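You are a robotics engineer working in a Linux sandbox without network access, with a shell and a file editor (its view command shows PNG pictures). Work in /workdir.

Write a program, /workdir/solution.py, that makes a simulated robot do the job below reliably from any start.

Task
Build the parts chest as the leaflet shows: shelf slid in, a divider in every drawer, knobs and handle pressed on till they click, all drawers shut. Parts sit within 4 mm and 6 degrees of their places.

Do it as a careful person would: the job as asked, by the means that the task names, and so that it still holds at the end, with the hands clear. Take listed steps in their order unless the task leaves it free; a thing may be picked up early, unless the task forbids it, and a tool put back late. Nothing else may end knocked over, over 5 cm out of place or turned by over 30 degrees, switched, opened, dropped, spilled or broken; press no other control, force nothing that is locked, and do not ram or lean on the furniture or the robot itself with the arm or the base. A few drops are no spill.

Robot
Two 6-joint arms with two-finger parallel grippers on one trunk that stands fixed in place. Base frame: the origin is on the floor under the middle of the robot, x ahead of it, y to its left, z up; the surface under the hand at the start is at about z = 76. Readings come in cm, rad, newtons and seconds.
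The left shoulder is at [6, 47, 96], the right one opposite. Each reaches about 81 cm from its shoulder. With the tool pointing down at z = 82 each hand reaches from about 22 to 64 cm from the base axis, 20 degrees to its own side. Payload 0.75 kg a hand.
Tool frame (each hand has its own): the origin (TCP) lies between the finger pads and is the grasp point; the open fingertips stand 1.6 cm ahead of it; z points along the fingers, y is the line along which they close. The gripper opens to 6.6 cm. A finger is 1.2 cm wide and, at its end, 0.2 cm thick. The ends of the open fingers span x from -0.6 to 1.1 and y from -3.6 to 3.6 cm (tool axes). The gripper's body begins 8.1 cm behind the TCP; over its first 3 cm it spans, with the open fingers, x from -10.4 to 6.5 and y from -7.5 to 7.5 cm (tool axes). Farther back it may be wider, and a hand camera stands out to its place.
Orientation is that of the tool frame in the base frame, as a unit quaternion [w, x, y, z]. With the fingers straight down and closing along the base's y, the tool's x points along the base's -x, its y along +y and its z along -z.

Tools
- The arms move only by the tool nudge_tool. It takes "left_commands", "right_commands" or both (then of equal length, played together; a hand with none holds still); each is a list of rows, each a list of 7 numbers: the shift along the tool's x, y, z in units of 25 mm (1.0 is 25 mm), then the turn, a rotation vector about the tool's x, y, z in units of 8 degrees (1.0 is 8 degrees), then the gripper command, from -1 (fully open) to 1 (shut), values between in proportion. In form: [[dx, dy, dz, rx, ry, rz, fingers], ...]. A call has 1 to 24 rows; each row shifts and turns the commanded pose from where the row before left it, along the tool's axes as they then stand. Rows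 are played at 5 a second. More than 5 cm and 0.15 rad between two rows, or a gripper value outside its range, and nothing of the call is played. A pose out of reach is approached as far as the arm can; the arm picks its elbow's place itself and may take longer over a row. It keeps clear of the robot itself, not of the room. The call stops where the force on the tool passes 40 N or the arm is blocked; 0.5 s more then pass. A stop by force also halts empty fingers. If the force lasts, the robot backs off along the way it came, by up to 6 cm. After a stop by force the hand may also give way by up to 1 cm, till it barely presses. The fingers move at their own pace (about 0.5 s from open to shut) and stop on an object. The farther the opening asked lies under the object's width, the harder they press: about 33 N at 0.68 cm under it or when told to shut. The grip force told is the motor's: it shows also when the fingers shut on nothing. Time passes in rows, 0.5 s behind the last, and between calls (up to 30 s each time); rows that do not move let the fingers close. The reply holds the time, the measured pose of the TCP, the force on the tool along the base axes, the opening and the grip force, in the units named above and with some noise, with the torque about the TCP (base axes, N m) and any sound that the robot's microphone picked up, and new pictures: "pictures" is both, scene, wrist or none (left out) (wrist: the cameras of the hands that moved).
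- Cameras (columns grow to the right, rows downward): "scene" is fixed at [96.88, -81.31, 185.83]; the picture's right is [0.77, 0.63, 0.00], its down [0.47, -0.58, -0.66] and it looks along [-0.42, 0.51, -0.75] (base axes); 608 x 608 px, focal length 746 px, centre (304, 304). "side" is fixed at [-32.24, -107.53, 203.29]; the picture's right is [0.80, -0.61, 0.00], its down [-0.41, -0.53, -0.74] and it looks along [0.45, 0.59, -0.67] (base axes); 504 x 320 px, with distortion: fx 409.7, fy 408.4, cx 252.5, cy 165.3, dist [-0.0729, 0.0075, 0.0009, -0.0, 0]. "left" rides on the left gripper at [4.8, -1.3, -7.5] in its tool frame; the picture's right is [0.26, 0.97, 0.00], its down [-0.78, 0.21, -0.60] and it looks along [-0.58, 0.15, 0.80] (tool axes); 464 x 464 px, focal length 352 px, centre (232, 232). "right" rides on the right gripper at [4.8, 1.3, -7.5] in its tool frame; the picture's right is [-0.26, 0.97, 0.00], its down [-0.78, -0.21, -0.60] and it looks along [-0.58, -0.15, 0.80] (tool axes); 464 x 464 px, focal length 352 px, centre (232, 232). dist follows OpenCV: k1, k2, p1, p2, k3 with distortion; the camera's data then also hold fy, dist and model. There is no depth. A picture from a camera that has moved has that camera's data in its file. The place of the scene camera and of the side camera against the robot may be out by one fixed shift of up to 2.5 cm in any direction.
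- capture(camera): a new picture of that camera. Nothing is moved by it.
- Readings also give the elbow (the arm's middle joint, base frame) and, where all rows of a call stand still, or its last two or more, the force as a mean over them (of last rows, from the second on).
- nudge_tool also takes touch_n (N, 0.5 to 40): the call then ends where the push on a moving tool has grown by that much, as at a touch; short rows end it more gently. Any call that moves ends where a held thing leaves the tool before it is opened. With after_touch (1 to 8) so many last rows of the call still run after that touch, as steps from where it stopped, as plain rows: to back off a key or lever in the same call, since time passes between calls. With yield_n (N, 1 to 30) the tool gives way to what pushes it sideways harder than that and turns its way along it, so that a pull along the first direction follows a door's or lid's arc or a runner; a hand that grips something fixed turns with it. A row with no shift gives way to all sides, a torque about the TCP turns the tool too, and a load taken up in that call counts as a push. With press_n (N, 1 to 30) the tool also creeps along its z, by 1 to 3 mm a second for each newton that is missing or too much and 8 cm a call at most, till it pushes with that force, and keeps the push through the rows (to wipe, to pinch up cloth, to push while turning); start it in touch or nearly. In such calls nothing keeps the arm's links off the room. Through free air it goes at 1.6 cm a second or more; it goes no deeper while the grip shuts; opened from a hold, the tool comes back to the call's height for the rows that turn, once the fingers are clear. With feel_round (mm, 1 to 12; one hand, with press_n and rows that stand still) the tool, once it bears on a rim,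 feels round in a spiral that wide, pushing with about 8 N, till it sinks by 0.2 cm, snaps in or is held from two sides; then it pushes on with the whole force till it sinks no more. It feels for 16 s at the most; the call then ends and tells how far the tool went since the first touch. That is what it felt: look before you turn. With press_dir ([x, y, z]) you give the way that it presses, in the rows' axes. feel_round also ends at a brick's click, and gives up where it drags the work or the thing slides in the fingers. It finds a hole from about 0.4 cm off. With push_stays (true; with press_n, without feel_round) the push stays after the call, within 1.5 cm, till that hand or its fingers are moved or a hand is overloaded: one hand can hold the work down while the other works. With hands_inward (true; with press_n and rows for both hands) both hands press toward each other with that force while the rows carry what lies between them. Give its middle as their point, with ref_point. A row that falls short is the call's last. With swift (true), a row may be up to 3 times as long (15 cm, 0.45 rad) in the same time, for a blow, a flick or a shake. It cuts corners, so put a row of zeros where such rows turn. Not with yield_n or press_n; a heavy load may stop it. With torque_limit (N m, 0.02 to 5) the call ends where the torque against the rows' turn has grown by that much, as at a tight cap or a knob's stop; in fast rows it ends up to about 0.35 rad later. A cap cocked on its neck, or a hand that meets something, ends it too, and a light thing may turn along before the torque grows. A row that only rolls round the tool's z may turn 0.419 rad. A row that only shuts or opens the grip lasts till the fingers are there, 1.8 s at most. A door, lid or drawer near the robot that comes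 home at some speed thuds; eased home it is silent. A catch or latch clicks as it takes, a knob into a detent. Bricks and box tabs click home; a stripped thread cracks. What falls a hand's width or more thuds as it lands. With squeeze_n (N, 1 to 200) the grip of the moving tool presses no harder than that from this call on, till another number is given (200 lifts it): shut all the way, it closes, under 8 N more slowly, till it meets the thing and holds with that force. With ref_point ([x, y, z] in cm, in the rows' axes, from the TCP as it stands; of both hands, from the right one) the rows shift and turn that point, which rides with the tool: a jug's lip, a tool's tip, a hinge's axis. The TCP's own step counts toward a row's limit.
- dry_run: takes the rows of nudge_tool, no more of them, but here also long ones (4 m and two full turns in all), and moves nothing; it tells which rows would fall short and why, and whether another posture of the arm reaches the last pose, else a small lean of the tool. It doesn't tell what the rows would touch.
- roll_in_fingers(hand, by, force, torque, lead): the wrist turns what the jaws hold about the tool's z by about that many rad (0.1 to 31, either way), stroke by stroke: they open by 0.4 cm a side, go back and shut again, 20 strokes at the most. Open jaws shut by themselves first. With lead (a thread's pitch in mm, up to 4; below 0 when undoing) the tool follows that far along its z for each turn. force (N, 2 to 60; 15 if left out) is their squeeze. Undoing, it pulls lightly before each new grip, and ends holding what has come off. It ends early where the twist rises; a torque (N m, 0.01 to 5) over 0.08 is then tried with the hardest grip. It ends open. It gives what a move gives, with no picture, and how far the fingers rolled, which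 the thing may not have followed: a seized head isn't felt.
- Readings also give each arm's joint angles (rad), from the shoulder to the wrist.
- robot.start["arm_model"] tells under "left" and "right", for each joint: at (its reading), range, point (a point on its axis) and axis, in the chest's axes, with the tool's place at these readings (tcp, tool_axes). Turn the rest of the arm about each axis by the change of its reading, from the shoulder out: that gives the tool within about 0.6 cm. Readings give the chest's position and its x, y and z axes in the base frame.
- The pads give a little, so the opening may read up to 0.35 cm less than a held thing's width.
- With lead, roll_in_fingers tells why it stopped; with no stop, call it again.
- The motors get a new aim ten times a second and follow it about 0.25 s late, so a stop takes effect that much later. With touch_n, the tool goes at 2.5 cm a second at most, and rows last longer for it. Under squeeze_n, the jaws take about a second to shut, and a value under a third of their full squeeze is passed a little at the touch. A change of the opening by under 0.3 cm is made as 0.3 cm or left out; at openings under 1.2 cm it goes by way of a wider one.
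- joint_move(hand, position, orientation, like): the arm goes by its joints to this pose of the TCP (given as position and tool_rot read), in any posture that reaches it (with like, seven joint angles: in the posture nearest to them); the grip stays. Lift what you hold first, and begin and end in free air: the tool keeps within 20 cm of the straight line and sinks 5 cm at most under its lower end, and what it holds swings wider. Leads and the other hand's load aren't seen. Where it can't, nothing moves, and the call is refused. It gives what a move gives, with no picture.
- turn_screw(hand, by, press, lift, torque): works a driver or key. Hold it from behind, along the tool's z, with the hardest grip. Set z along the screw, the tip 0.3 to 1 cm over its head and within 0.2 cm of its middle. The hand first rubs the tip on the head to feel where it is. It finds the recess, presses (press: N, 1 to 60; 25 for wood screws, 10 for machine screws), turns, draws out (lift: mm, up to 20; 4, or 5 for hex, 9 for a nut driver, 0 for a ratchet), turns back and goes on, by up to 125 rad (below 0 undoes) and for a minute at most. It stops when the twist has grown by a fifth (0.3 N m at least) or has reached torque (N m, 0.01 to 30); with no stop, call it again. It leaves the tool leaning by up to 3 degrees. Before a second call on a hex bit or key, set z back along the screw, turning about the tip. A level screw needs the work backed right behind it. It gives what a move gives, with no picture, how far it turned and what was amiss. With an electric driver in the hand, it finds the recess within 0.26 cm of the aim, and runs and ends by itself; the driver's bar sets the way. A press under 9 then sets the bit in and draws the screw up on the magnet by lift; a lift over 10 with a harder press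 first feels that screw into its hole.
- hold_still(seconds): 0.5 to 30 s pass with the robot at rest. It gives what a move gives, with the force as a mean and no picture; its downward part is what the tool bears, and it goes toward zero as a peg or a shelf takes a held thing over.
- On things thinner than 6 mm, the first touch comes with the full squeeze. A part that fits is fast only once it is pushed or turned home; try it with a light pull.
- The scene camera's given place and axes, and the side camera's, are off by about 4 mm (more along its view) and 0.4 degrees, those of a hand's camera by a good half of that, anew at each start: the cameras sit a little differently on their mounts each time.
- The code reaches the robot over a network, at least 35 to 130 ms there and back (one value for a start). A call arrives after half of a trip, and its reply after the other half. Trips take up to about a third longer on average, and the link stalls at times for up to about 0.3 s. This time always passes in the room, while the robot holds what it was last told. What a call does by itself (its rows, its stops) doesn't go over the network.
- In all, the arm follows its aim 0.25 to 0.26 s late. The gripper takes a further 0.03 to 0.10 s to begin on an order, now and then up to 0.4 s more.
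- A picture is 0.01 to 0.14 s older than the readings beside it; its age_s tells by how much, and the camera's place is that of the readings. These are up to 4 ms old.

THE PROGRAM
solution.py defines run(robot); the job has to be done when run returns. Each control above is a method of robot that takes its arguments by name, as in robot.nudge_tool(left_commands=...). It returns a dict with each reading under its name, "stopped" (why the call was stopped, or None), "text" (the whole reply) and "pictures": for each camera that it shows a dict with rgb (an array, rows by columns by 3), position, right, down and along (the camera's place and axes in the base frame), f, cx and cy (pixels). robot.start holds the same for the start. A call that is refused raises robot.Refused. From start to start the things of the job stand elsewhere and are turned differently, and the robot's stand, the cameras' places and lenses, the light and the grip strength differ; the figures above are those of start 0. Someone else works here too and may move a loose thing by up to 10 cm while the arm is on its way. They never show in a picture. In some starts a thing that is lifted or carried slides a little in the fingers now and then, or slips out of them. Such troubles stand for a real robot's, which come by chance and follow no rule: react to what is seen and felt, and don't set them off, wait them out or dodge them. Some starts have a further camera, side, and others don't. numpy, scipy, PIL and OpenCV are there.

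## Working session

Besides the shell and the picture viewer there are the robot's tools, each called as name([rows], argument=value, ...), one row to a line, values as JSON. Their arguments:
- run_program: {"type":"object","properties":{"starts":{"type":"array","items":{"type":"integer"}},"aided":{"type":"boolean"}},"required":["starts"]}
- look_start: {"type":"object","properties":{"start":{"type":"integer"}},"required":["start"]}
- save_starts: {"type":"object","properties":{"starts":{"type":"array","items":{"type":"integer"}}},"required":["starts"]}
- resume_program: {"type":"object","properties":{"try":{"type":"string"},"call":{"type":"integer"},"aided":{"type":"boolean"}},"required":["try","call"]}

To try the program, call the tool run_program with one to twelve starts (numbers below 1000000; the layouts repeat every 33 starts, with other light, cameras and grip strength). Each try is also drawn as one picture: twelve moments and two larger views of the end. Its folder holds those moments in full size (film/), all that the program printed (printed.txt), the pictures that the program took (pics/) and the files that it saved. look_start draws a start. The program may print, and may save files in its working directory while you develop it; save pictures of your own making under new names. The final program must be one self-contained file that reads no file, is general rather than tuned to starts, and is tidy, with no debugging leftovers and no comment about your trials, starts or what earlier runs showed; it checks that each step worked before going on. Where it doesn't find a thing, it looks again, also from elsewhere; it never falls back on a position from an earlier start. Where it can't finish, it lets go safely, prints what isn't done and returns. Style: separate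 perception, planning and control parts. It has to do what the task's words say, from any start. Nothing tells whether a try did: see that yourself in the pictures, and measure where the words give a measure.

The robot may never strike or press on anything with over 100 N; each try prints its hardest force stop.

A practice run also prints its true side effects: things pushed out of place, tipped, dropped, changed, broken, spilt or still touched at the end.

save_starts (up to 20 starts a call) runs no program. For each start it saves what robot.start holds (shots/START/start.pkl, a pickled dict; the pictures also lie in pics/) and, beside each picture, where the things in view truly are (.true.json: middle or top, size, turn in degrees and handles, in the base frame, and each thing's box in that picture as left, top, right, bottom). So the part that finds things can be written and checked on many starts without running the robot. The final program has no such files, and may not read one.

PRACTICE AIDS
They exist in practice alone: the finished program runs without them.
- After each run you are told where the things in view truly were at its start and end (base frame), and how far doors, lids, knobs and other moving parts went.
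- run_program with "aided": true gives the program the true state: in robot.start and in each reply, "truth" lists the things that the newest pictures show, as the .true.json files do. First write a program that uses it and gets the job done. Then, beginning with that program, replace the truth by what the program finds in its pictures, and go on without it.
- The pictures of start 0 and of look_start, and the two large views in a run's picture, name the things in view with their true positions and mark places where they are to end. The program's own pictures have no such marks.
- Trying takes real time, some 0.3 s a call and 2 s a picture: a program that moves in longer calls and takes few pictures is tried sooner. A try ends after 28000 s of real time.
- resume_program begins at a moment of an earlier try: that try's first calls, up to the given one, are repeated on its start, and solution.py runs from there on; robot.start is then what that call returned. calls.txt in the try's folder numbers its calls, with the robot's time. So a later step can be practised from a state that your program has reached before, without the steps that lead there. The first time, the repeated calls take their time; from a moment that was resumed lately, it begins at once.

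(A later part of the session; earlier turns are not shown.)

```bash
cd /workdir/dev; cat src/45* src/50* src/52*
```

```text
# ---------------------------------------------------------------------------
# Perception: finding things by their colour in charts of the bench
# ---------------------------------------------------------------------------

WHOLE_BENCH = np.array([(30.0, -76.0), (86.0, 68.0)])


class Chart:
    """Several views laid over each other on a level grid; columns run along x and rows along y."""

    def __init__(self, views, area=WHOLE_BENCH, cell=0.35):
        self.views, self.corner, self.cell = views, np.array(area[0], float), cell
        self.size = tuple(int(count) for count in (area[1] - self.corner) / cell)
        self.places = self.corner + cell * np.stack(np.meshgrid(*map(np.arange, self.size)), -1)

    def cell_at(self, frame):
        return tuple(np.round((frame[:2, 3] - self.corner) / self.cell).astype(int)[::-1])

    def share(self, stuff, height, prior=0.0):
        """How far the views agree that each cell at a height shows a stuff, and the weight of those views."""
        total, weight = np.zeros((2, *self.size[::-1]), np.float32)
        for view in self.views:
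            homography = view.level_homography(self.corner, self.cell, TABLE_Z + height)
            columns, rows = (np.arange(count, dtype=np.float32) for count in self.size)
            depth = (homography[2, 0] * columns + homography[2, 2]).astype(np.float32) \
                + (homography[2, 1] * rows).astype(np.float32)[:, None]
            usable = view.clear if stuff == "green" else view.clear & (view.stuffs["green"] < 128)
            layers = warp(cv2.merge([view.stuffs[stuff] * usable, usable * 255]), homography, self.size)
            sharpness = np.where(depth > 1, 30 / np.maximum(depth, 18), 0) ** 3 / 255
            total += sharpness * layers[..., 0]
            weight += sharpness * layers[..., 1]
        return (total + 0.15 * prior) / (weight + 0.15), weight

    def covered(self, outline):
        cells = np.round((np.asarray(outline)[:, :2] - self.corner) / self.cell * 16).astype(np.int32)
        return cv2.fillConvexPoly(np.zeros(self.size[::-1], np.uint8), cv2.convexHull(cells), 1, shift=4) > 0

    def stencil(self, rectangles, yaw, radius):
        image = np.zeros((2 * radius + 1,) * 2, np.uint8)
        for x0, x1, y0, y1 in rectangles:
            corners = np.array([(x0, y0), (x1, y0), (x1, y1), (x0, y1)]) @ rot_z(yaw)[:2, :2].T
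            cv2.fillConvexPoly(image, np.round((corners / self.cell + radius) * 16).astype(np.int32), 255, shift=4)
        return image.astype(np.float32)

    def matches(self, share, inside, around, yaws, apart, most, least=0.3):
        """The best poses and scores of a pattern that has the stuff inside and none around it."""
        radius = int(np.max(np.hypot(*np.abs(np.array(around)).reshape(-1, 2, 2).max(2).T)) / self.cell) + 2
        best, turned = np.full(share.shape, -1, np.float32), np.zeros(share.shape)
        for yaw in yaws:
            core = self.stencil(inside, yaw, radius)
            rim = np.maximum(self.stencil(around, yaw, radius) - cv2.dilate(core, None), 0)
            score = cv2.filter2D(share, -1, core / core.sum() - rim / rim.sum(), borderType=cv2.BORDER_CONSTANT)
            turned[score > best] = yaw
            best = np.maximum(best, score)
        found = []
        while len(found) < most and best.max() > least:
            cell = np.unravel_index(best.argmax(), best.shape)
            found.append((flat_pose(*self.places[cell], turned[cell]), float(best[cell])))
            best[np.linalg.norm(self.places - self.places[cell], axis=2) < apart] = -1
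        return found

    def slabs(self, share, shape, most, least=0.3, rim=1.2, step=7.5):
        """Poses and scores of patches with a shape's outline."""
        x, y = shape.high[:2] - self.cell / 2
        return self.matches(share, [(-x, x, -y, y)], [(-x - rim, x + rim, -y - rim, y + rim)],
                            np.arange(-90, 90, step) * DEG, 1.8 * min(x, y), most, least)


def around(frame, reach):
    return frame[:2, 3] + np.array([[-reach], [reach]])


def nearest_views(views, frame, count):
    """The views that show a place, the closest first."""
    showing = [view for view in views if view.shows(frame[:3, 3] + Z)]
    return sorted(showing, key=lambda view: np.linalg.norm(view.camera[:3, 3] - frame[:3, 3]))[:count]


def footprint(shape, frame, margin=0.0):
    bounds = zip(shape.low - margin, shape.high + margin)
    return apply(frame, list(itertools.product(*bounds)))[:, :2]


def facing_evidence(shape, frame, views, others):
    """By how many pieces of edge the pictures bear out the marks of the front better than at the other end."""
    marks, chance = (CASE_MARKS, 0.68) if shape is CASE else (DRAWER_MARKS, 0.4)

    def evidence(candidate):
        support, count = edge_support(marks, candidate, views, [(shape, candidate), *others])
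        return (support - chance) * count
    return evidence(frame) - evidence(turned(frame))


def best_fits(fits, least, most=1):
    """The frames of the best supported fits that do not lie on one another."""
    frames = []
    for frame, support, count in sorted(fits, key=lambda fit: 2 / (fit[2] + 1) - fit[1]):
        if support > least and count >= 12 and all(distance(frame, other) > 1.3 for other in frames):
            frames.append(frame)
    return frames[:most]


def aim_knob(views, middle):
    """The fit of a knob that lies on its side near a place: the red body, and the way its steel pin points."""
    chart = Chart(views, around(pose(middle), 2.6), 0.1)
    red, steel = (chart.share(stuff, middle[2] - TABLE_Z)[0] for stuff in ("red", "steel"))
    centre = middle[:2]
    for reach in (1.6, 1.2):
        weights = red ** 4 * (np.linalg.norm(chart.places - centre, axis=2) < reach) + 1e-9
        centre = np.tensordot(weights, chart.places, 2) / weights.sum()
    offsets = chart.places - centre
    pin = steel ** 2 * (np.abs(np.linalg.norm(offsets, axis=2) - 1.3) < 0.3)
    bearings = np.arctan2(offsets[..., 1], offsets[..., 0])
    yaws = np.arange(0, 360, 6) * DEG
    scores = np.array([np.sum(pin * np.exp(12 * np.cos(bearings - yaw) - 12)) for yaw in yaws])
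    peaks = np.flatnonzero((scores >= np.roll(scores, 1)) & (scores >= np.roll(scores, -1)))
    fits = [fit_edges(KNOB, flat_pose(*centre, yaws[peak], middle[2]) @ pose(X * KNOB_LENGTH / 2),
                      views[:3], level_ways(0.12, 7 * DEG), count=160)
            for peak in sorted(peaks, key=lambda index: -scores[index])[:3]]
    return max(fits, key=lambda fit: fit[1])


def redness(views, middle):
    """How far the pictures agree that a knob's red body is at a place, from 0 to 1."""
    chart = Chart(views, around(pose(middle), 0.45), 0.15)
    return float(chart.share("red", middle[2] - TABLE_Z)[0].mean())


class Finder:
    """Searches views of the bench for things, leaving out the places of those that are known."""

    def __init__(self, views, known=()):
        self.views, self.known, self.chart = views, list(known), Chart(views)

    def find(self, shape, most):
        searches = {LEAFLET: self.leaflet, CASE: self.case, DRAWER: self.drawers, SHELF: self.shelf, REST: self.rest,
                    HANDLE: self.handle, KNOB: self.knobs, DIVIDER: self.dividers}
        frames = searches[shape](most) if shape in searches else self.plank(shape)
        self.known += [(shape, frame) for frame in frames]
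        return frames

    def share(self, stuff, height, without=(), margin=0.8, prior=0.0):
        """A stuff's share in the chart, blank under the leaflet and under known things of some shapes."""
        share = self.chart.share(stuff, height, prior)[0]
        for shape, frame in self.known:
            if shape is LEAFLET:
                share[self.chart.covered(apply(frame, [(x, y, 0) for x in (1, 40) for y in (-24, 24)]))] = 0
            elif shape in without:
                share[self.chart.covered(footprint(shape, frame, margin))] = 0
        return share

    def blockers(self):
        return [entry for entry in self.known if entry[0] in (CASE, DRAWER)]

    def fit(self, shape, frame, ways, count=4, rounds=(1.0, 0.25)):
        views = nearest_views(self.views, frame @ pose(shape.middle), count)
        return fit_edges(shape, frame, views, ways, self.blockers(), rounds)

    def leaflet(self, most):
        share = 1 - self.share("bench", 0.3, prior=0.3) ** 0.5
        found = self.chart.matches(share, [(0, 7, -20.5, 20.5)], [(-4, 7, -25, 25)], np.arange(-30, 31, 3) * DEG, 30, most)
        return [fit_edges(LEAFLET, flat @ pose(axes=rot_y(LEAFLET_LEAN)), self.views, level_ways(0.7, 1.5 * DEG))[0]
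                for flat, _ in found]

    def case(self, most):
        found = self.chart.slabs(self.share("green", CASE_TOP, prior=0.6) ** 3, CASE, most)
        frames = best_fits([self.fit(CASE, flat, level_ways(0.5, 3 * DEG), 8) for flat, _ in found], 0.45)
        return [frame if facing_evidence(CASE, frame, self.views, []) > 0 else turned(frame) for frame in frames]

    def drawers(self, most):
        share = self.share("steel", DRAWER_TOP, (CASE, DRAWER, SHELF, RACK), 0.3) ** 1.5
        fits = [self.fit(DRAWER, flat, level_ways(0.3, 4 * DEG))
                for flat, _ in self.chart.slabs(share, DRAWER, most + 4, rim=0.9)]
        return [frame if facing_evidence(DRAWER, frame, nearest_views(self.views, frame, 4), self.blockers())
                + 6 * frame[0, 0] > 0 else turned(frame) for frame in best_fits(fits, 0.55, most)]

    def shelf(self, most):
        """The shelf may lie on the bench, on its rest or aslant with one edge on each."""
        ways = level_ways(0.4, 3 * DEG) + tilting_ways(0.3, 4 * DEG)
        starts = [pose(Z * 0.2), pose(Z * 1.6)] + [pose(Z * height, rotation(sign * tilt * DEG * axis)) for sign in (1, -1)
                                                  for height, tilt, axis in ((0.9, 11, Y), (1.5, 20, Y), (1.0, 7, X))]
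        return best_fits([self.fit(SHELF, flat @ start, ways, rounds=(1.0, 0.5, 0.2)) for start in starts for flat, _ in
                          self.chart.slabs(self.share("steel", 1.2, (CASE, DRAWER, RACK)), SHELF, most)], 0.55)

    def handle(self, most):
        """The handle lies on its side or stands on its pins."""
        fits, bar = [], (-0.2, 0.2, -3.2, 3.2)
        for stance, bars in ((HANDLE_LYING, [bar, (0.5, 2.6, 3.8, 4.2), (0.5, 2.6, -4.2, -3.8)]), (HANDLE_STANDING, [bar])):
            share = np.sqrt(self.share("steel", apply(stance, Z * BAR_Z)[2], (CASE, DRAWER, SHELF, RACK), 0.5))
            wide = cv2.morphologyEx(share, cv2.MORPH_OPEN, np.ones((int(2.2 / self.chart.cell),) * 2))
            found = self.chart.matches(share - wide, bars, [(-1.5, bars[-1][1] + 1.5, -5.4, 5.4)],
                                       np.arange(0, 360, 7.5) * DEG, 3, 3, 0.3)
            fits += [self.fit(HANDLE, flat @ stance, level_ways(0.25, 4 * DEG), 6) for flat, _ in found]
        return best_fits(fits, 0.68, most)

    def knobs(self, most):
        """A knob lies on the bench or on one of the strips."""
        raised = np.any([np.zeros(self.chart.size[::-1], bool)] + [
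            self.chart.covered(footprint(*entry)) for entry in self.known if entry[0] in (LONG_STRIP, SHORT_STRIP)], 0)
        heights = KNOB_RADIUS + raised * LONG_STRIP.high[2]
        share = sum(self.share("red", height, (KNOB,), 0.2) * (heights == height) for height in np.unique(heights))
        found = self.chart.matches(share, [(-0.5, 0.5, -0.5, 0.5)], [(-2.2, 2.2, -2.2, 2.2)], [0.0], 1.6, most, 0.4)
        return [aim_knob(nearest_views(self.views, flat, 4), flat[:3, 3] + Z * heights[self.chart.cell_at(flat)])[0]
                for flat, _ in found]

    def dividers(self, most):
        """The dividers stand in the slots of the rack."""
        taken = [frame for shape, frame in self.known if shape is DIVIDER]
        slots = [rack @ slot for shape, rack in self.known if shape is RACK for slot in SLOTS]
        return best_fits([self.fit(DIVIDER, slot, level_ways(0.1, 1 * DEG)) for slot in slots
                          if all(distance(slot, frame) > 1.6 for frame in taken)], 0.5, most)

    def woodwork(self):
        share = np.sqrt(self.share("wood", 1.3, (LONG_STRIP, RACK, SHORT_STRIP), 1.2, prior=0.1))
        return share * (self.chart.places[..., 1] < 30)

    def plank(self, shape):
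        share = self.woodwork()
        if shape is RACK:
            share = cv2.morphologyEx(share, cv2.MORPH_CLOSE, np.ones((4, 4)))
        return [self.fit(shape, flat, level_ways(0.3, 2 * DEG))[0] for flat, _ in self.chart.slabs(share, shape, 1, step=4)]

    def rest(self, most):
        rails = [(-3.8, 3.8, 4.4, 5.7), (-3.8, 3.8, -5.7, -4.4), (-1, 1, -4.4, 4.4)]
        found = self.chart.matches(self.woodwork(), rails, [(-5, 5, -7, 7)], np.arange(-90, 90, 5) * DEG, 9, most, 0.25)
        return [flat for flat, _ in found]

    def bench_edge(self):
        """The x at which the bench begins."""
        profile = np.median(self.chart.share("bench", 0, prior=0.5)[0], axis=0)
        xs = self.chart.places[0, :, 0]
        return float(np.max(xs[(profile < 0.6) & (xs < 44)], initial=xs[0])) + self.chart.cell

    def clutter(self, edge):
        """Places of whatever else stands on the bench; its height is not known."""
        chart = self.chart
        share, weight = chart.share("bench", 1.0, prior=0.5)
        foreign = (share < 0.3) & (weight > 0.2) & (chart.places[..., 0] > edge + 8)
        for shape, frame in self.known:
            foreign &= ~chart.covered(footprint(shape, frame, 3.5))
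            if shape is LEAFLET:
                foreign &= ~chart.covered(apply(frame, [(x, y, 0) for x in (1, 40) for y in (-24, 24)]))
        _, labels, sizes, _ = cv2.connectedComponentsWithStats(foreign.astype(np.uint8))
        return chart.places[foreign & (sizes[labels, cv2.CC_STAT_AREA] * chart.cell ** 2 > 25)]

    def blind_spots(self):
        """Places beside the case that it hides from all the views."""
        chart = self.chart
        blind = chart.share("red", KNOB_RADIUS)[1] < 0.25
        return np.vstack([np.zeros((0, 2))] + [
            chart.places[blind & chart.covered(footprint(CASE, frame, 9)) & ~chart.covered(footprint(CASE, frame, 1.2))]
            for shape, frame in self.known if shape is CASE])
# ---------------------------------------------------------------------------
# Planning: what stands where, and what is in the way
# ---------------------------------------------------------------------------


class Thing:
    """A loose thing or a part of one. The frames of its fitted parts are told in its own."""

    def __init__(self, shape, frame):
        self.shape, self.frame, self.fitted = shape, frame, []
        self.seat, self.home = None, False

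    def placed(self, frame=None):
        frame = self.frame if frame is None else frame
        return [(self.shape, frame)] + [entry for part in self.fitted for entry in part.placed(frame @ part.frame)]

    @property
    def look(self):
        """The shape that it shows. Drawers have too much play in their bays to serve as marks of the case."""
        whole = self.shape
        for part in self.fitted:
            whole = whole.joined(part.look, part.frame[:3, 3], part.home and part.shape not in (DRAWER, HANDLE))
        return whole

    def parts(self, shape):
        return [part for part in self.fitted if part.shape is shape]

    @property
    def underside(self):
        return np.vstack([apply(seat, shape.underside) for shape, seat in self.placed(np.eye(4))
                          if shape is self.shape or shape is KNOB])


class World:
    def __init__(self, things, edge, clutter):
        self.things, self.edge, self.clutter = things, edge, clutter

    def all(self, shape):
        return [thing for thing in self.things if thing.shape is shape]

    def placed(self, *without):
        return [entry for thing in self.things if thing not in without for entry in thing.placed()]

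    def fit(self, part, target, seat, short=0 * Z):
        self.things.remove(part)
        part.seat, part.frame, part.home = seat, shifted(seat, short), not np.any(short)
        target.fitted.append(part)

    def relief(self, *without):
        return Relief(self.placed(*without), self.clutter)


class Relief:
    """The height of all that stands on the bench, on a grid."""

    CELL, CORNER, SIZE = 0.2, np.array([26.0, -80.0]), (310, 780)

    def __init__(self, placed, clutter):
        self.heights = np.zeros(self.SIZE[::-1], np.float32)
        cells = self.cells(clutter)
        self.heights[cells[1], cells[0]] = 60
        self.heights = cv2.dilate(self.heights, np.ones((15, 15), np.uint8))
        slabs = []
        for shape, frame in placed:
            boxes = zip(shape.centres, shape.halves)
            if shape is LEAFLET:
                boxes = [((4, 0, z), (4, 21, 1)) for z in range(1, 31, 2)]
            elif shape is DRAWER:
                boxes = [(shape.middle, shape.high - shape.middle)]
            for centre, half in boxes:
                corners = apply(frame, centre + half * np.array(list(itertools.product((-1, 1), repeat=3))))
                slabs.append((corners[:, 2].max() - TABLE_Z, corners[:, :2]))
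        standing = np.zeros_like(self.heights)
        for height, outline in sorted(slabs, key=lambda slab: slab[0]):
            cells = np.round((outline - self.CORNER) / self.CELL * 16).astype(np.int32)
            cv2.fillConvexPoly(standing, cv2.convexHull(cells), float(height), shift=4)
        self.heights = np.maximum(self.heights, standing)
        self.widened = {}

    def cells(self, points):
        return [np.clip((points[..., axis] - self.CORNER[axis]) / self.CELL + 0.5, 0, self.SIZE[axis] - 1)
                .astype(np.int32) for axis in (0, 1)]

    def under(self, points, reach):
        """The greatest height within a level distance of each point."""
        radius = round(reach / self.CELL)
        if radius not in self.widened:
            disc = cv2.getStructuringElement(cv2.MORPH_ELLIPSE, (2 * radius + 1,) * 2)
            self.widened[radius] = cv2.dilate(self.heights, disc)
        columns, rows = self.cells(points)
        return self.widened[radius][rows, columns]

    def clears(self, frames, points, margin, radius=0.0, floor=0.0):
        """For each frame, whether balls round these of its points keep a margin from the things.

        From the bare bench they need only keep the distance floor.
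        """
        points = apply_each(frames, points)
        heights = self.under(points, margin + radius)
        return np.all(points[..., 2] - radius - TABLE_Z >= np.where(heights > 0, heights + margin, floor), axis=1)

    def clears_hand(self, tools, opening, margin, floor=0.0):
        return (self.clears(tools, finger_points(round(opening, 1)), margin, floor=floor)
                & self.clears(tools, BALLS, 0.3 + margin, BALL_RADIUS, 0.5))

    def crowding(self, tools, opening):
        """A cost for the hand's nearness to things, infinite where it would touch them."""
        costs = np.where(self.clears_hand(tools, opening, 0.0), 4.0, np.inf)
        for margin, cost in ((0.4, 1.2), (1.0, 0.0)):
            fits = np.flatnonzero(costs < np.inf)
            costs[fits[self.clears_hand(tools[fits], opening, margin)]] = cost
        return costs
# ---------------------------------------------------------------------------
# Planning: the ways to hold each part
# ---------------------------------------------------------------------------


class Grip:
    """The tool's pose in a part's frame, given by the fingertips' place and angles in degrees."""

    def __init__(self, tips, yaw, pitch, width, opening, cost=0.0, lean=0.0, resting=np.eye(4)):
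        self.pose = inverse(resting) @ pose(tips, tool_axes(yaw * DEG, pitch * DEG, lean * DEG)) @ pose(-FINGERTIP)
        self.tips, self.yaw, self.pitch, self.lean = np.array(tips, float), yaw, pitch, lean
        self.width, self.opening, self.cost = width, opening, cost


def lowest_tips(pitch, gap):
    """The height of the fingertips' middle when their lower corner is a gap above a surface."""
    return gap + 0.5 * abs(math.sin(pitch * DEG))


CASE_GRIPS = [Grip((0, y, CASE_TOP + lowest_tips(pitch, 0.05)), yaw, pitch, 1.4, 3.2,
                   pitch / 25 + abs(math.cos(yaw * DEG)))
              for y in (-SOCKET_Y, SOCKET_Y) for yaw in range(0, 360, 30) for pitch in (0, 20, 35)]

SHELF_GRIPS = [Grip((x * math.cos(yaw * DEG), y, SHELF_PLATE + lowest_tips(pitch, 0.15)), yaw, pitch, 0.12, 2.0,
                    abs(lean) / 2.5 + abs(x) / 5 + 2 * (pitch > 45), lean)
               for y in (-RIB_Y, RIB_Y) for yaw in (0, 180) for lean in (0, -8, 8, -16, 16)
               for x, pitch in ((0, 0), (0, 20), (0, 40), (-2.7, 25), (-2.7, 40), (-2.7, 50))]

DIVIDER_GRIPS = [Grip((0, 0, DIVIDER_TOP - 1.1), yaw, pitch, 0.16, 1.8, pitch / 20)
                 for yaw in (90, -90) for pitch in (0, 15, 30)]

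DRAWER_GRIPS = [Grip((x * math.cos(yaw * DEG), 0, z), yaw, pitch, 5.1, 6.2, abs(x) / 5 + (z > 2) * 2 + (pitch < 0))
                for yaw in (0, 180) for z in (1.4, 2.4)
                for x, pitch in ((2.3, -20), (2.3, 0), (0, 0), (0.5, 20), (1, 40), (-2.6, 25), (-2.6, 42))]

KNOB_GRIPS = [Grip((-0.85 + 0.4 * math.sin(pitch * DEG) * math.cos(yaw * DEG), 0,
                    lowest_tips(pitch, 0.2) - KNOB_RADIUS), yaw, pitch, 1.6, opening, (pitch < 0) + (opening < 3))
              for yaw in (0, 180) for pitch in (-20, 0, 22, 40) for opening in (3.2, 2.4)]

LEG_GRIPS = [Grip((BAR_Z - 0.95 + 0.35 * math.sin(pitch * DEG), y, lowest_tips(pitch, 0.05)), yaw,
                  pitch * math.cos(yaw * DEG), 0.95, 2.0, (25 - pitch) / 10, resting=HANDLE_LYING)
             for y in (-SOCKET_Y, SOCKET_Y) for yaw in (0, 180) for pitch in (15, 25)]
HANDLE_GRIPS = LEG_GRIPS + [Grip((0, y, lowest_tips(pitch, 0.05)), yaw, pitch, 0.93, 2.4, abs(y) / 2,
                                 resting=HANDLE_LYING) for y in (-1.8, 0, 1.8) for yaw in (-90, 90) for pitch in (0, 20)]
BAR_GRIPS = [Grip((0, 0, BAR_Z - 0.9), yaw, pitch, 0.93, 2.6, abs(pitch) / 20)
             for yaw in (-90, 90) for pitch in (-15, 0, 15, 30)]

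GRIPS = {CASE: CASE_GRIPS, SHELF: SHELF_GRIPS, DIVIDER: DIVIDER_GRIPS, DRAWER: DRAWER_GRIPS, KNOB: KNOB_GRIPS,
         HANDLE: HANDLE_GRIPS}
RESTING = {CASE: np.eye(4), SHELF: np.eye(4), DRAWER: np.eye(4), KNOB: pose(Z * KNOB_RADIUS), HANDLE: HANDLE_LYING}
```

```bash
cd /workdir/dev; cat src/55* src/57* src/60*
```

```text
# ---------------------------------------------------------------------------
# Planning: routes by which parts get from grip to grip, and the hands' paths
# ---------------------------------------------------------------------------

HOVER = 3.5
MOVE_PRICE = 8.0


class Blocked(Failure):
    """No route brings a thing where it is needed."""

    def __init__(self, thing):
        super().__init__(f"no way to bring the {thing.shape.name} where it is needed")
        self.thing = thing


def hovering(tools):
    """The poses from which the hand goes down to these."""
    return shifted(tools, HOVER * (0.5 * Z - 0.5 * tools[..., :3, 2]))


def pose_costs(arm, relief, tools, opening):
    """What it costs a hand to come down to each pose."""
    costs = arm.strain(tools)
    reached = np.flatnonzero(costs < np.inf)
    costs[reached] = (np.maximum(costs[reached], arm.strain(hovering(tools[reached])))
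                      + relief.crowding(tools[reached], opening))
    return costs


def grip_costs(arm, relief, frames, grips):
    """A table of costs, with a row for each frame of the part and a column for each grip."""
    return np.stack([pose_costs(arm, relief, frames @ grip.pose, grip.opening) + grip.cost for grip in grips], 1)


def way_costs(ways, relief, frames):
    """For each frame of a part, the costs of the ways (arm, grip, cost of going on) to take it."""
    return np.stack([pose_costs(arm, relief, frames @ grip.pose, grip.opening) + grip.cost + onward
                     for arm, grip, onward in ways], 1)


def readiness(ways, relief, frames):
    return way_costs(ways, relief, frames).min(1)


def free_spots(world, relief, thing, step=2.0):
    """Frames at which the thing can be put down on the bare bench, and a cost for those that are tight or far."""
    places = np.stack(np.meshgrid(np.arange(world.edge + 3, 68, step), np.arange(-62, 52, step)), -1).reshape(-1, 2)
    places = np.c_[places, np.zeros(len(places))]
    places = places[relief.under(places, 1.0) == 0]
    frames = np.vstack([shifted(np.tile(flat_pose(0, 0, yaw * DEG) @ RESTING[thing.shape], (len(places), 1, 1)), places)
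                        for yaw in range(0, 360, 15 if thing.shape is CASE else 30)])
    points = apply_each(frames, thing.underside)
    free = (points[..., 0].min(1) > world.edge + 1.0) & (relief.under(points, 0.8).max(1) == 0)
    frames = frames[free]
    way = np.linalg.norm(frames[:, :3, 3] - thing.frame[:3, 3], axis=1)
    return frames, 1.5 * (relief.under(points[free], 2.0).max(1) > 0) + way / 12


def plan_move(arms, world, thing, worth):
    """The first move (arm, grip, spot) of the cheapest route to a good place, or None to leave the thing be.

    worth gives the cost of going on from each of an array of frames, among the things of a relief.
    """
    relief = world.relief(thing)
    staying = worth(relief, thing.frame[None])[0]
    if staying < MOVE_PRICE:
        return None
    holds = [(arm, grip) for arm in arms for grip in GRIPS[thing.shape]]
    taking = np.array([grip_costs(arm, relief, thing.frame[None], [grip])[0, 0] for arm, grip in holds])
    spots, spot_costs = free_spots(world, relief, thing)
    to_go = worth(relief, spots) + spot_costs + MOVE_PRICE

    def costs_at(chosen, wanted):
        table = np.full((len(spots), len(holds)), np.inf)
        for index in np.flatnonzero(wanted):
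            table[chosen, index] = grip_costs(holds[index][0], relief, spots[chosen], holds[index][1:])[:, 0]
        return table

    totals = taking + costs_at(to_go < np.inf, taking < np.inf) + to_go[:, None]
    if min(staying, np.min(totals, initial=np.inf)) > 2.5 * MOVE_PRICE and taking.min() < np.inf:
        costs = costs_at(slice(None), np.ones(len(holds)))
        for _ in range(3):
            onward = np.min(costs + to_go[:, None], axis=0, initial=np.inf)
            to_go = np.minimum(to_go, np.min(costs + onward, axis=1) + spot_costs + MOVE_PRICE)
        totals = taking + costs + to_go[:, None]
    if min(staying, np.min(totals, initial=np.inf)) == np.inf:
        raise Blocked(thing)
    if staying <= np.min(totals, initial=np.inf):
        return None
    spot, hold = np.unravel_index(totals.argmin(), totals.shape)
    return (*holds[hold], spots[spot])


def plan_put(arm, world, thing, hold, opening, worth):
    """The best spot at which a hand can put down what it holds."""
    relief = world.relief(thing)
    spots, costs = free_spots(world, relief, thing)
    costs += pose_costs(arm, relief, spots @ inverse(hold), opening)
    good = np.flatnonzero(costs < np.inf)
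    if not len(good):
        raise Failure(f"no room to put down the {thing.shape.name}")
    return spots[good[np.argmin(costs[good] + np.minimum(worth(relief, spots[good]), 3 * MOVE_PRICE))]]


def straight(start, end, step=3.5):
    whole = difference(start, end)
    count = int(max(np.linalg.norm(whole[:3]) / step, np.linalg.norm(whole[3:]) / 0.13)) + 1
    return np.array([nudged(start, whole * (index + 1) / count) for index in range(count)])


def sweeps(arm, start, end):
    """Ways between two poses that turn about the vertical, the short and the long way round."""
    turn = end[:3, :3] @ start[:3, :3].T
    short = math.atan2(turn[1, 0] - turn[0, 1], turn[0, 0] + turn[1, 1])
    tilt = rotation_vector(rot_z(-short) @ turn)
    for angle in (short, short - math.copysign(2 * math.pi, short)):
        count = int(max(distance(start, end) / 3.5, (abs(angle) + np.linalg.norm(tilt)) / 0.13)) + 1
        tools = [pose(start[:3, 3] + share * (end[:3, 3] - start[:3, 3]),
                      rot_z(share * angle) @ rotation(share * tilt) @ start[:3, :3])
                 for share in np.arange(1, count + 1) / count]
        yield np.array([arm.within_reach(tool, 59.8) for tool in tools[:-1]] + [end])


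def swing(arm, start, end):
    """The way between two poses on which all joints turn evenly."""
    first, last = arm.solve(start), arm.solve(end)
    if np.isnan([first, last]).any():
        return end[None]
    count = int(np.sum(np.abs(last - first) * (14, 14, 10, 5, 7, 5))) + 1
    return np.array([arm.forward(first + (last - first) * (index + 1) / count) for index in range(count)])


def plan_path(arm, relief, start, goal, opening, load=None, level_load=False):
    """Tool poses from start to goal over the things between: legs at whose ends the hand should pause.

    load is the underside of what the hand holds, in the tool's frame; that is carried level and low.
    """
    def clear(tools, margin):
        free = relief.clears_hand(tools, opening, margin, margin)
        return free if load is None else free & relief.clears(tools, load, margin, floor=min(margin, 0.8))

    def smooth(tools):
        q = arm.solve(np.vstack([start[None], tools]))
        return np.all(arm.room(q[1:]) > 0.02) and np.all(np.abs(np.diff(q, axis=0)) < 0.5) and np.all(q[1:, 4] > 0.1)

    levels = sorted({start[2, 3], goal[2, 3], *(min(start[2, 3], goal[2, 3]) + np.array([1.5, 3, 5, 8, 12, 17, 24]))})
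    for margin in (1.4, 0.6):
        for level in levels:
            up, over = (arm.within_reach(shifted(end, Z * (level - end[2, 3]))) if level > end[2, 3] else end
                        for end in (start, goal))
            rise = [straight(start, up)] if up is not start else []
            fall = [straight(over, goal)] if over is not goal else []
            for middle in itertools.chain(sweeps(arm, up, over), [] if level_load else [swing(arm, up, over)]):
                legs = [*rise, middle, *fall]
                between = np.vstack([up[None], middle])
                if not smooth(np.vstack(legs)) or not clear(between, margin).all():
                    continue
                if all(clear(leg[:-1], 0.0).all() for leg in rise + fall):
                    return legs
    raise Failure(f"no clear path for the {arm.side} hand")
# ---------------------------------------------------------------------------
# Planning: where the parts belong and how the hands get them there
# ---------------------------------------------------------------------------

SHELF_SEAT = pose((0.05, 0, CASE_LEDGE))
DIVIDER_SEAT = pose(GROOVE)
KNOB_SEAT = pose(HOLE)
BAYS = [pose((0.1, y, z)) for z in (CASE_FLOOR, CASE_LEDGE + SHELF_PLATE) for y in (-BAY_PITCH, 0, BAY_PITCH)]
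HANDLE_SEAT = pose((0, 0, SOCKET_TOP))
MOUTH_GAP = 1.0


def twins(seat):
    """The seats of a part that is the same either way round."""
    return [seat, turned(seat)]


def shortfall(tool, opening):
    """How far a tool pose, given in the case's frame, has to be drawn back to stay before the case's front."""
    fingers, balls = apply(tool, finger_points(round(opening, 1))), apply(tool, BALLS) + BALL_RADIUS * (X - Z)
    points = np.vstack([fingers[fingers[:, 2] < CASE_TOP + 1], balls[balls[:, 2] < SOCKET_TOP]])
    return max(0.0, np.max(points[:, 0], initial=-np.inf) - CASE_FRONT + 0.4)


def slide_stations(shape, seat, grip):
    """Tool poses in the case's frame at which a part starts to slide in and at which it is let go."""
    tool = seat @ grip.pose
    short = shortfall(tool, grip.opening)
    if seat[0, 3] - short < CASE_FRONT + 1.0:
        return []
    return [shifted(tool, -X * back) for back in (seat[0, 3] + shape.high[0] - CASE_FRONT + MOUTH_GAP, short)]


def station_costs(arm, relief, targets, stations, opening):
    """For each frame of the target, the cost of working at the most awkward of some tool poses on it."""
    if not stations:
        return np.full(len(targets), np.inf)
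    costs = np.max([arm.strain(targets @ station) for station in stations], axis=0)
    reached = np.flatnonzero(costs < np.inf)
    costs[reached] += np.max([relief.crowding(targets[reached] @ station, opening) for station in stations], axis=0)
    return costs


def slide_costs(arm, relief, cases, shape, seats, grips):
    """The cost of sliding a part into the case: a row for each frame of the case and a column for each grip."""
    return np.stack([np.min([station_costs(arm, relief, cases, slide_stations(shape, seat, grip), grip.opening)
                             for seat in seats], axis=0) for grip in grips], 1)


def divider_costs(arm, relief, drawers, grip):
    """The cost of setting a divider into drawers at these frames, either way round."""
    return np.min([pose_costs(arm, relief, drawers @ seat @ grip.pose, grip.opening)
                   for seat in twins(DIVIDER_SEAT)], axis=0)


def body_balls(arm, tool, opening):
    """Centres and radii of balls that cover a hand and its forearm."""
    fingers = finger_points(round(opening, 1))
    centres = [apply(tool, BALLS), apply(tool, fingers)]
    radii = [np.full(len(BALLS), BALL_RADIUS), np.zeros(len(fingers))]
    if arm is not None:
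        elbow, wrist = arm.chain(arm.solve(tool))[2][2:4]
        centres.append(np.linspace(wrist, elbow, 8))
        radii.append(np.full(8, 4.5))
    return np.vstack(centres), np.concatenate(radii)


def gap_between(first, second):
    (centres_a, radii_a), (centres_b, radii_b) = first, second
    return float(np.min(np.linalg.norm(centres_a[:, None] - centres_b, axis=2) - radii_a[:, None] - radii_b))


def plan_watch(arm, relief, blockers, bodies, sights, bearings):
    """A pose from which an open hand's camera sees most of some points, best along one of the bearings.

    blockers are the solids that may hide them, bodies the balls of the other arm that it has to keep off.
    """
    middle = sights.mean(0)
    options = list(itertools.product(np.arange(-180, 180, 15) * DEG, (-10, 5, 20, 35), (0, -25, 25), (17, 21, 26, 32)))
    tools = np.array([pose(axes=tool_axes(yaw, pitch * DEG, lean * DEG)) for yaw, pitch, lean, _ in options])
    reach = np.array([option[3] for option in options])
    rays = (tools @ arm.mount)[:, :3, :3] @ unit([0, -0.12, 1])
    eyes = middle - rays * reach[:, None]
    tools[:, :3, 3] = eyes - tools[:, :3, :3] @ arm.mount[:3, 3]
    costs = arm.strain(tools) + reach / 4 + 6 * (1 - np.max(rays @ np.transpose(bearings), axis=1))
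    costs[~relief.clears_hand(tools, 6.6, 1.6, 1.6)] = np.inf
    best = (np.inf, None)
    for index in np.argsort(costs):
        if costs[index] >= best[0]:
            break
        gap = min(gap_between(body_balls(arm, tools[index], 6.6), body) for body in bodies)
        if gap > 4:
            best = min(best, (costs[index] + 12 * blockers.hide(eyes[index], sights).mean(), index))
    if best[1] is None:
        raise Failure(f"the {arm.side} hand finds no place to watch from")
    return tools[best[1]]


def meeting_rolls(drawer_tool, knob_tool):
    """The rolls of the knob at which the two hands pass each other, with a cost for each.

    The tools' poses are given in the frames of the parts that they hold.
    """
    holder = body_balls(None, drawer_tool, 5.1)
    gaps = {roll: gap_between(holder, body_balls(None, KNOB_SEAT @ pose(axes=rot_x(roll * DEG)) @ knob_tool, 3.2))
            for roll in (-60, -45, -30, 30, 45, 60)}
    return [(roll, abs(roll) / 25 + max(0.0, 4.0 - gap)) for roll, gap in gaps.items() if gap > 2.0]


def plan_meeting(holder, presser, relief, drawer_tool, knob_tool):
    """Where in the air two hands best press a knob on: the cost, the drawer's frame and the knob's seat."""
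    level = np.array([flat_pose(x, y, yaw * DEG, TABLE_Z + height) for x in (38, 41, 44, 47)
                      for y in (0, 8, 16) for yaw in range(60, 121, 15) for height in (4.5, 6.5, 9, 13)])
    best = (np.inf, None, None)
    for (roll, cost), share in itertools.product(meeting_rolls(drawer_tool, knob_tool), (0, 0.5)):
        frames = level @ pose(axes=rot_x(-share * roll * DEG))
        seat = KNOB_SEAT @ pose(axes=rot_x(roll * DEG))
        totals = (cost + share + (frames[:, 2, 3] - TABLE_Z) / 3
                  + station_costs(holder, relief, frames, [drawer_tool, shifted(drawer_tool, -3 * X)], 6.6)
                  + station_costs(presser, relief, frames, [shifted(seat @ knob_tool, X * x) for x in (-4, 3)], 3.2))
        totals[~relief.clears(frames, DRAWER.underside, 1.2, floor=1.2)] = np.inf
        best = min(best, (totals.min(), frames[totals.argmin()], seat), key=lambda entry: entry[0])
    return best
# ---------------------------------------------------------------------------
# Control: one hand, steered in its true pose against friction and sag
# ---------------------------------------------------------------------------

FULL_OPENING = 6.6
FRICTION_LAG = np.array([0.0045, 0.011, 0.0035, 0.004, 0.002, 0.004])
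MOVE_COST = np.array([4.0, 10.0, 4.0, 4.0, 3.0, 2.0])
STIFFNESS = np.array([85.0, 180.0, 250.0, 45.0, 90.0, 20.0]) * 100
MAX_ROWS = 24


class Hand:
    """Keeps track of where a hand is and where its motors aim, and moves it."""

    def __init__(self, rig, side, start):
        self.rig, self.side = rig, side
        self.arm = Arm(side, start)
        self.read(start)
        self.aim = self.motors.copy()
        self.sag, self.push = np.zeros(6), np.zeros(6)
        self.set_opening(self.opening)
        self.held = self.hold = None

    def read(self, reply):
        self.motors = self.arm.motor_angles(reply)
        self.opening = reply[self.side + "_opening"]
        self.squeeze = reply[self.side + "_gripper_force"]
        self.force = np.array(reply[self.side + "_wrist_force"], float)

    @property
    def q(self):
        return self.motors + self.arm.offsets

    @property
    def tool(self):
        return self.arm.forward(self.q)

    def joints_for(self, tools):
        q = self.arm.solve(np.array(tools))
        if np.any(self.arm.room(q) < -0.03):
            raise Failure(f"the {self.side} hand cannot reach {np.round(tools[-1][:3, 3], 1)}")
        return q

    def rows_through(self, aims):
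        """Rows that take the motors' aim through these joint angles."""
        rows, last = [], self.arm.forward(self.aim)
        for aim in aims:
            goal = self.arm.forward(aim)
            whole = difference(last, goal)
            parts = int(max(np.linalg.norm(whole[:3]) / 4.9, np.linalg.norm(whole[3:]) / 0.147)) + 1
            for _ in range(parts):
                step = np.r_[last[:3, :3].T @ whole[:3] / 2.5, last[:3, :3].T @ whole[3:] / (8 * DEG)]
                rows.append([*map(float, step / parts), float(self.grip)])
                last = nudged(last, whole / parts)
            self.aim = aim
        return rows

    def aims_along(self, path):
        """Motor aims for a path of true joint angles: each leads its joint by what friction holds back."""
        aims, last = [], self.q
        lead = np.clip(self.aim + self.sag - self.push - self.motors, -FRICTION_LAG, FRICTION_LAG)
        for q in path:
            moving = np.abs(q - last) > 0.0007
            lead = np.where(moving, FRICTION_LAG * np.sign(q - last), 0.6 * lead)
            aims.append(q - self.arm.offsets - self.sag + self.push + lead)
            last = np.where(moving, q, last)
        self.lead = lead
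        return aims

    def learn_sag(self, share):
        """Joints that were led to their place show by their miss how far they hang."""
        led = np.abs(self.lead) >= FRICTION_LAG
        self.sag += np.where(led, share, 0.0) * (self.motors - self.aim + self.lead - self.sag)

    def rows_along(self, legs):
        """Rows along legs of true tool poses, with a pause after each."""
        aims = iter(self.aims_along(self.joints_for(np.vstack(legs))))
        return [row for leg in legs for row in self.rows_through([next(aims) for _ in leg]) + self.still(1)]

    def follow(self, legs, **options):
        return self.rig.follow({self: legs}, **options)

    def move(self, goal, step=2.0, **options):
        return self.follow([straight(self.tool, goal, step)], **options)

    def still(self, count):
        return [[0.0] * 6 + [float(self.grip)]] * count

    def correction(self, goal, within, point, loose, turn):
        """The cheapest change of the joints that takes a point of the tool to its place; None if it is there.

        Along the direction loose the point may be farther off.
        """
        scale = np.diag([0, 0, 0, 1 / turn, 1 / turn, 1 / turn])
        scale[:3, :3] = (np.eye(3) - 0.7 * np.outer(loose, loose)) / within
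        here = self.tool @ pose(point)
        miss = scale @ difference(here, goal @ pose(point))
        if np.linalg.norm(miss[:3]) < 1 and np.linalg.norm(miss[3:]) < 1:
            return None
        slopes = scale @ self.arm.jacobian(self.q, here[:3, 3])
        return np.linalg.solve(slopes.T @ slopes + np.diag((6 * MOVE_COST) ** 2), slopes.T @ miss)

    def settle(self, goal, within=0.1, tries=6, point=FINGERTIP, loose=0 * Z, turn=1.0 * DEG):
        """Corrects until a point of the tool is that near its place."""
        for _ in range(tries):
            change = self.correction(goal, within, point, loose, turn)
            if change is None:
                return
            self.rig.play({self: self.rows_through(self.aims_along([self.q + change]))})
            self.learn_sag(0.5)

    def rows_to_push(self, force, point):
        """Rows that offset the motors' aim so that the tool exerts a force at a point."""
        push = self.arm.jacobian(self.q, point)[:3].T @ force / STIFFNESS
        aims = [self.aim + (push - self.push) * share for share in (1 / 3, 2 / 3, 1)]
        self.push = push
        return self.rows_through(aims)

    def set_opening(self, width):
        self.grip = float(np.clip(1 - 2 * width / FULL_OPENING, -1, 1))

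    def open_to(self, width, **options):
        self.set_opening(width)
        return self.rig.play({self: self.still(1)}, **options)

    def look(self):
        return self.rig.look(self)[0]


class Rig:
    """The robot with both its hands."""

    def __init__(self, robot):
        self.robot = robot
        self.hands = {side: Hand(self, side, robot.start) for side in SIDES}
        self.left, self.right = self.hands["left"], self.hands["right"]

    def play(self, rows, pictures="none", **options):
        """Plays rows of one or both hands, in as many calls as that takes, until one is stopped."""
        count = max(map(len, rows.values()))
        rows = {hand: own + hand.still(count - len(own)) for hand, own in rows.items()}
        for first in range(0, count, MAX_ROWS):
            commands = {hand.side + "_commands": own[first:first + MAX_ROWS] for hand, own in rows.items()}
            last = first + MAX_ROWS >= count
            reply = self.robot.nudge_tool(**commands, pictures=pictures if last else "none", **options)
            for hand in self.hands.values():
                hand.read(reply)
            if reply["stopped"] or "out of reach" in reply["text"]:
                for hand in rows:
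                    hand.aim, hand.push = hand.motors.copy(), np.zeros(6)
                reply["stopped"] = reply["stopped"] or "out of reach"
                break
        return reply

    def follow(self, paths, rest=0, **options):
        """Moves one or both hands through free air."""
        reply = self.play({hand: hand.rows_along(legs) + hand.still(rest) for hand, legs in paths.items()}, **options)
        if not reply["stopped"]:
            for hand in paths:
                hand.learn_sag(0.7)
        return reply

    def views(self, reply):
        return [View(reply["pictures"][side], hand.arm, hand.motors, hand.opening)
                for side, hand in self.hands.items() if side in reply["pictures"]]

    def look(self, *hands):
        return self.views(self.play({hand: hand.still(1) for hand in hands}, pictures="wrist"))
```

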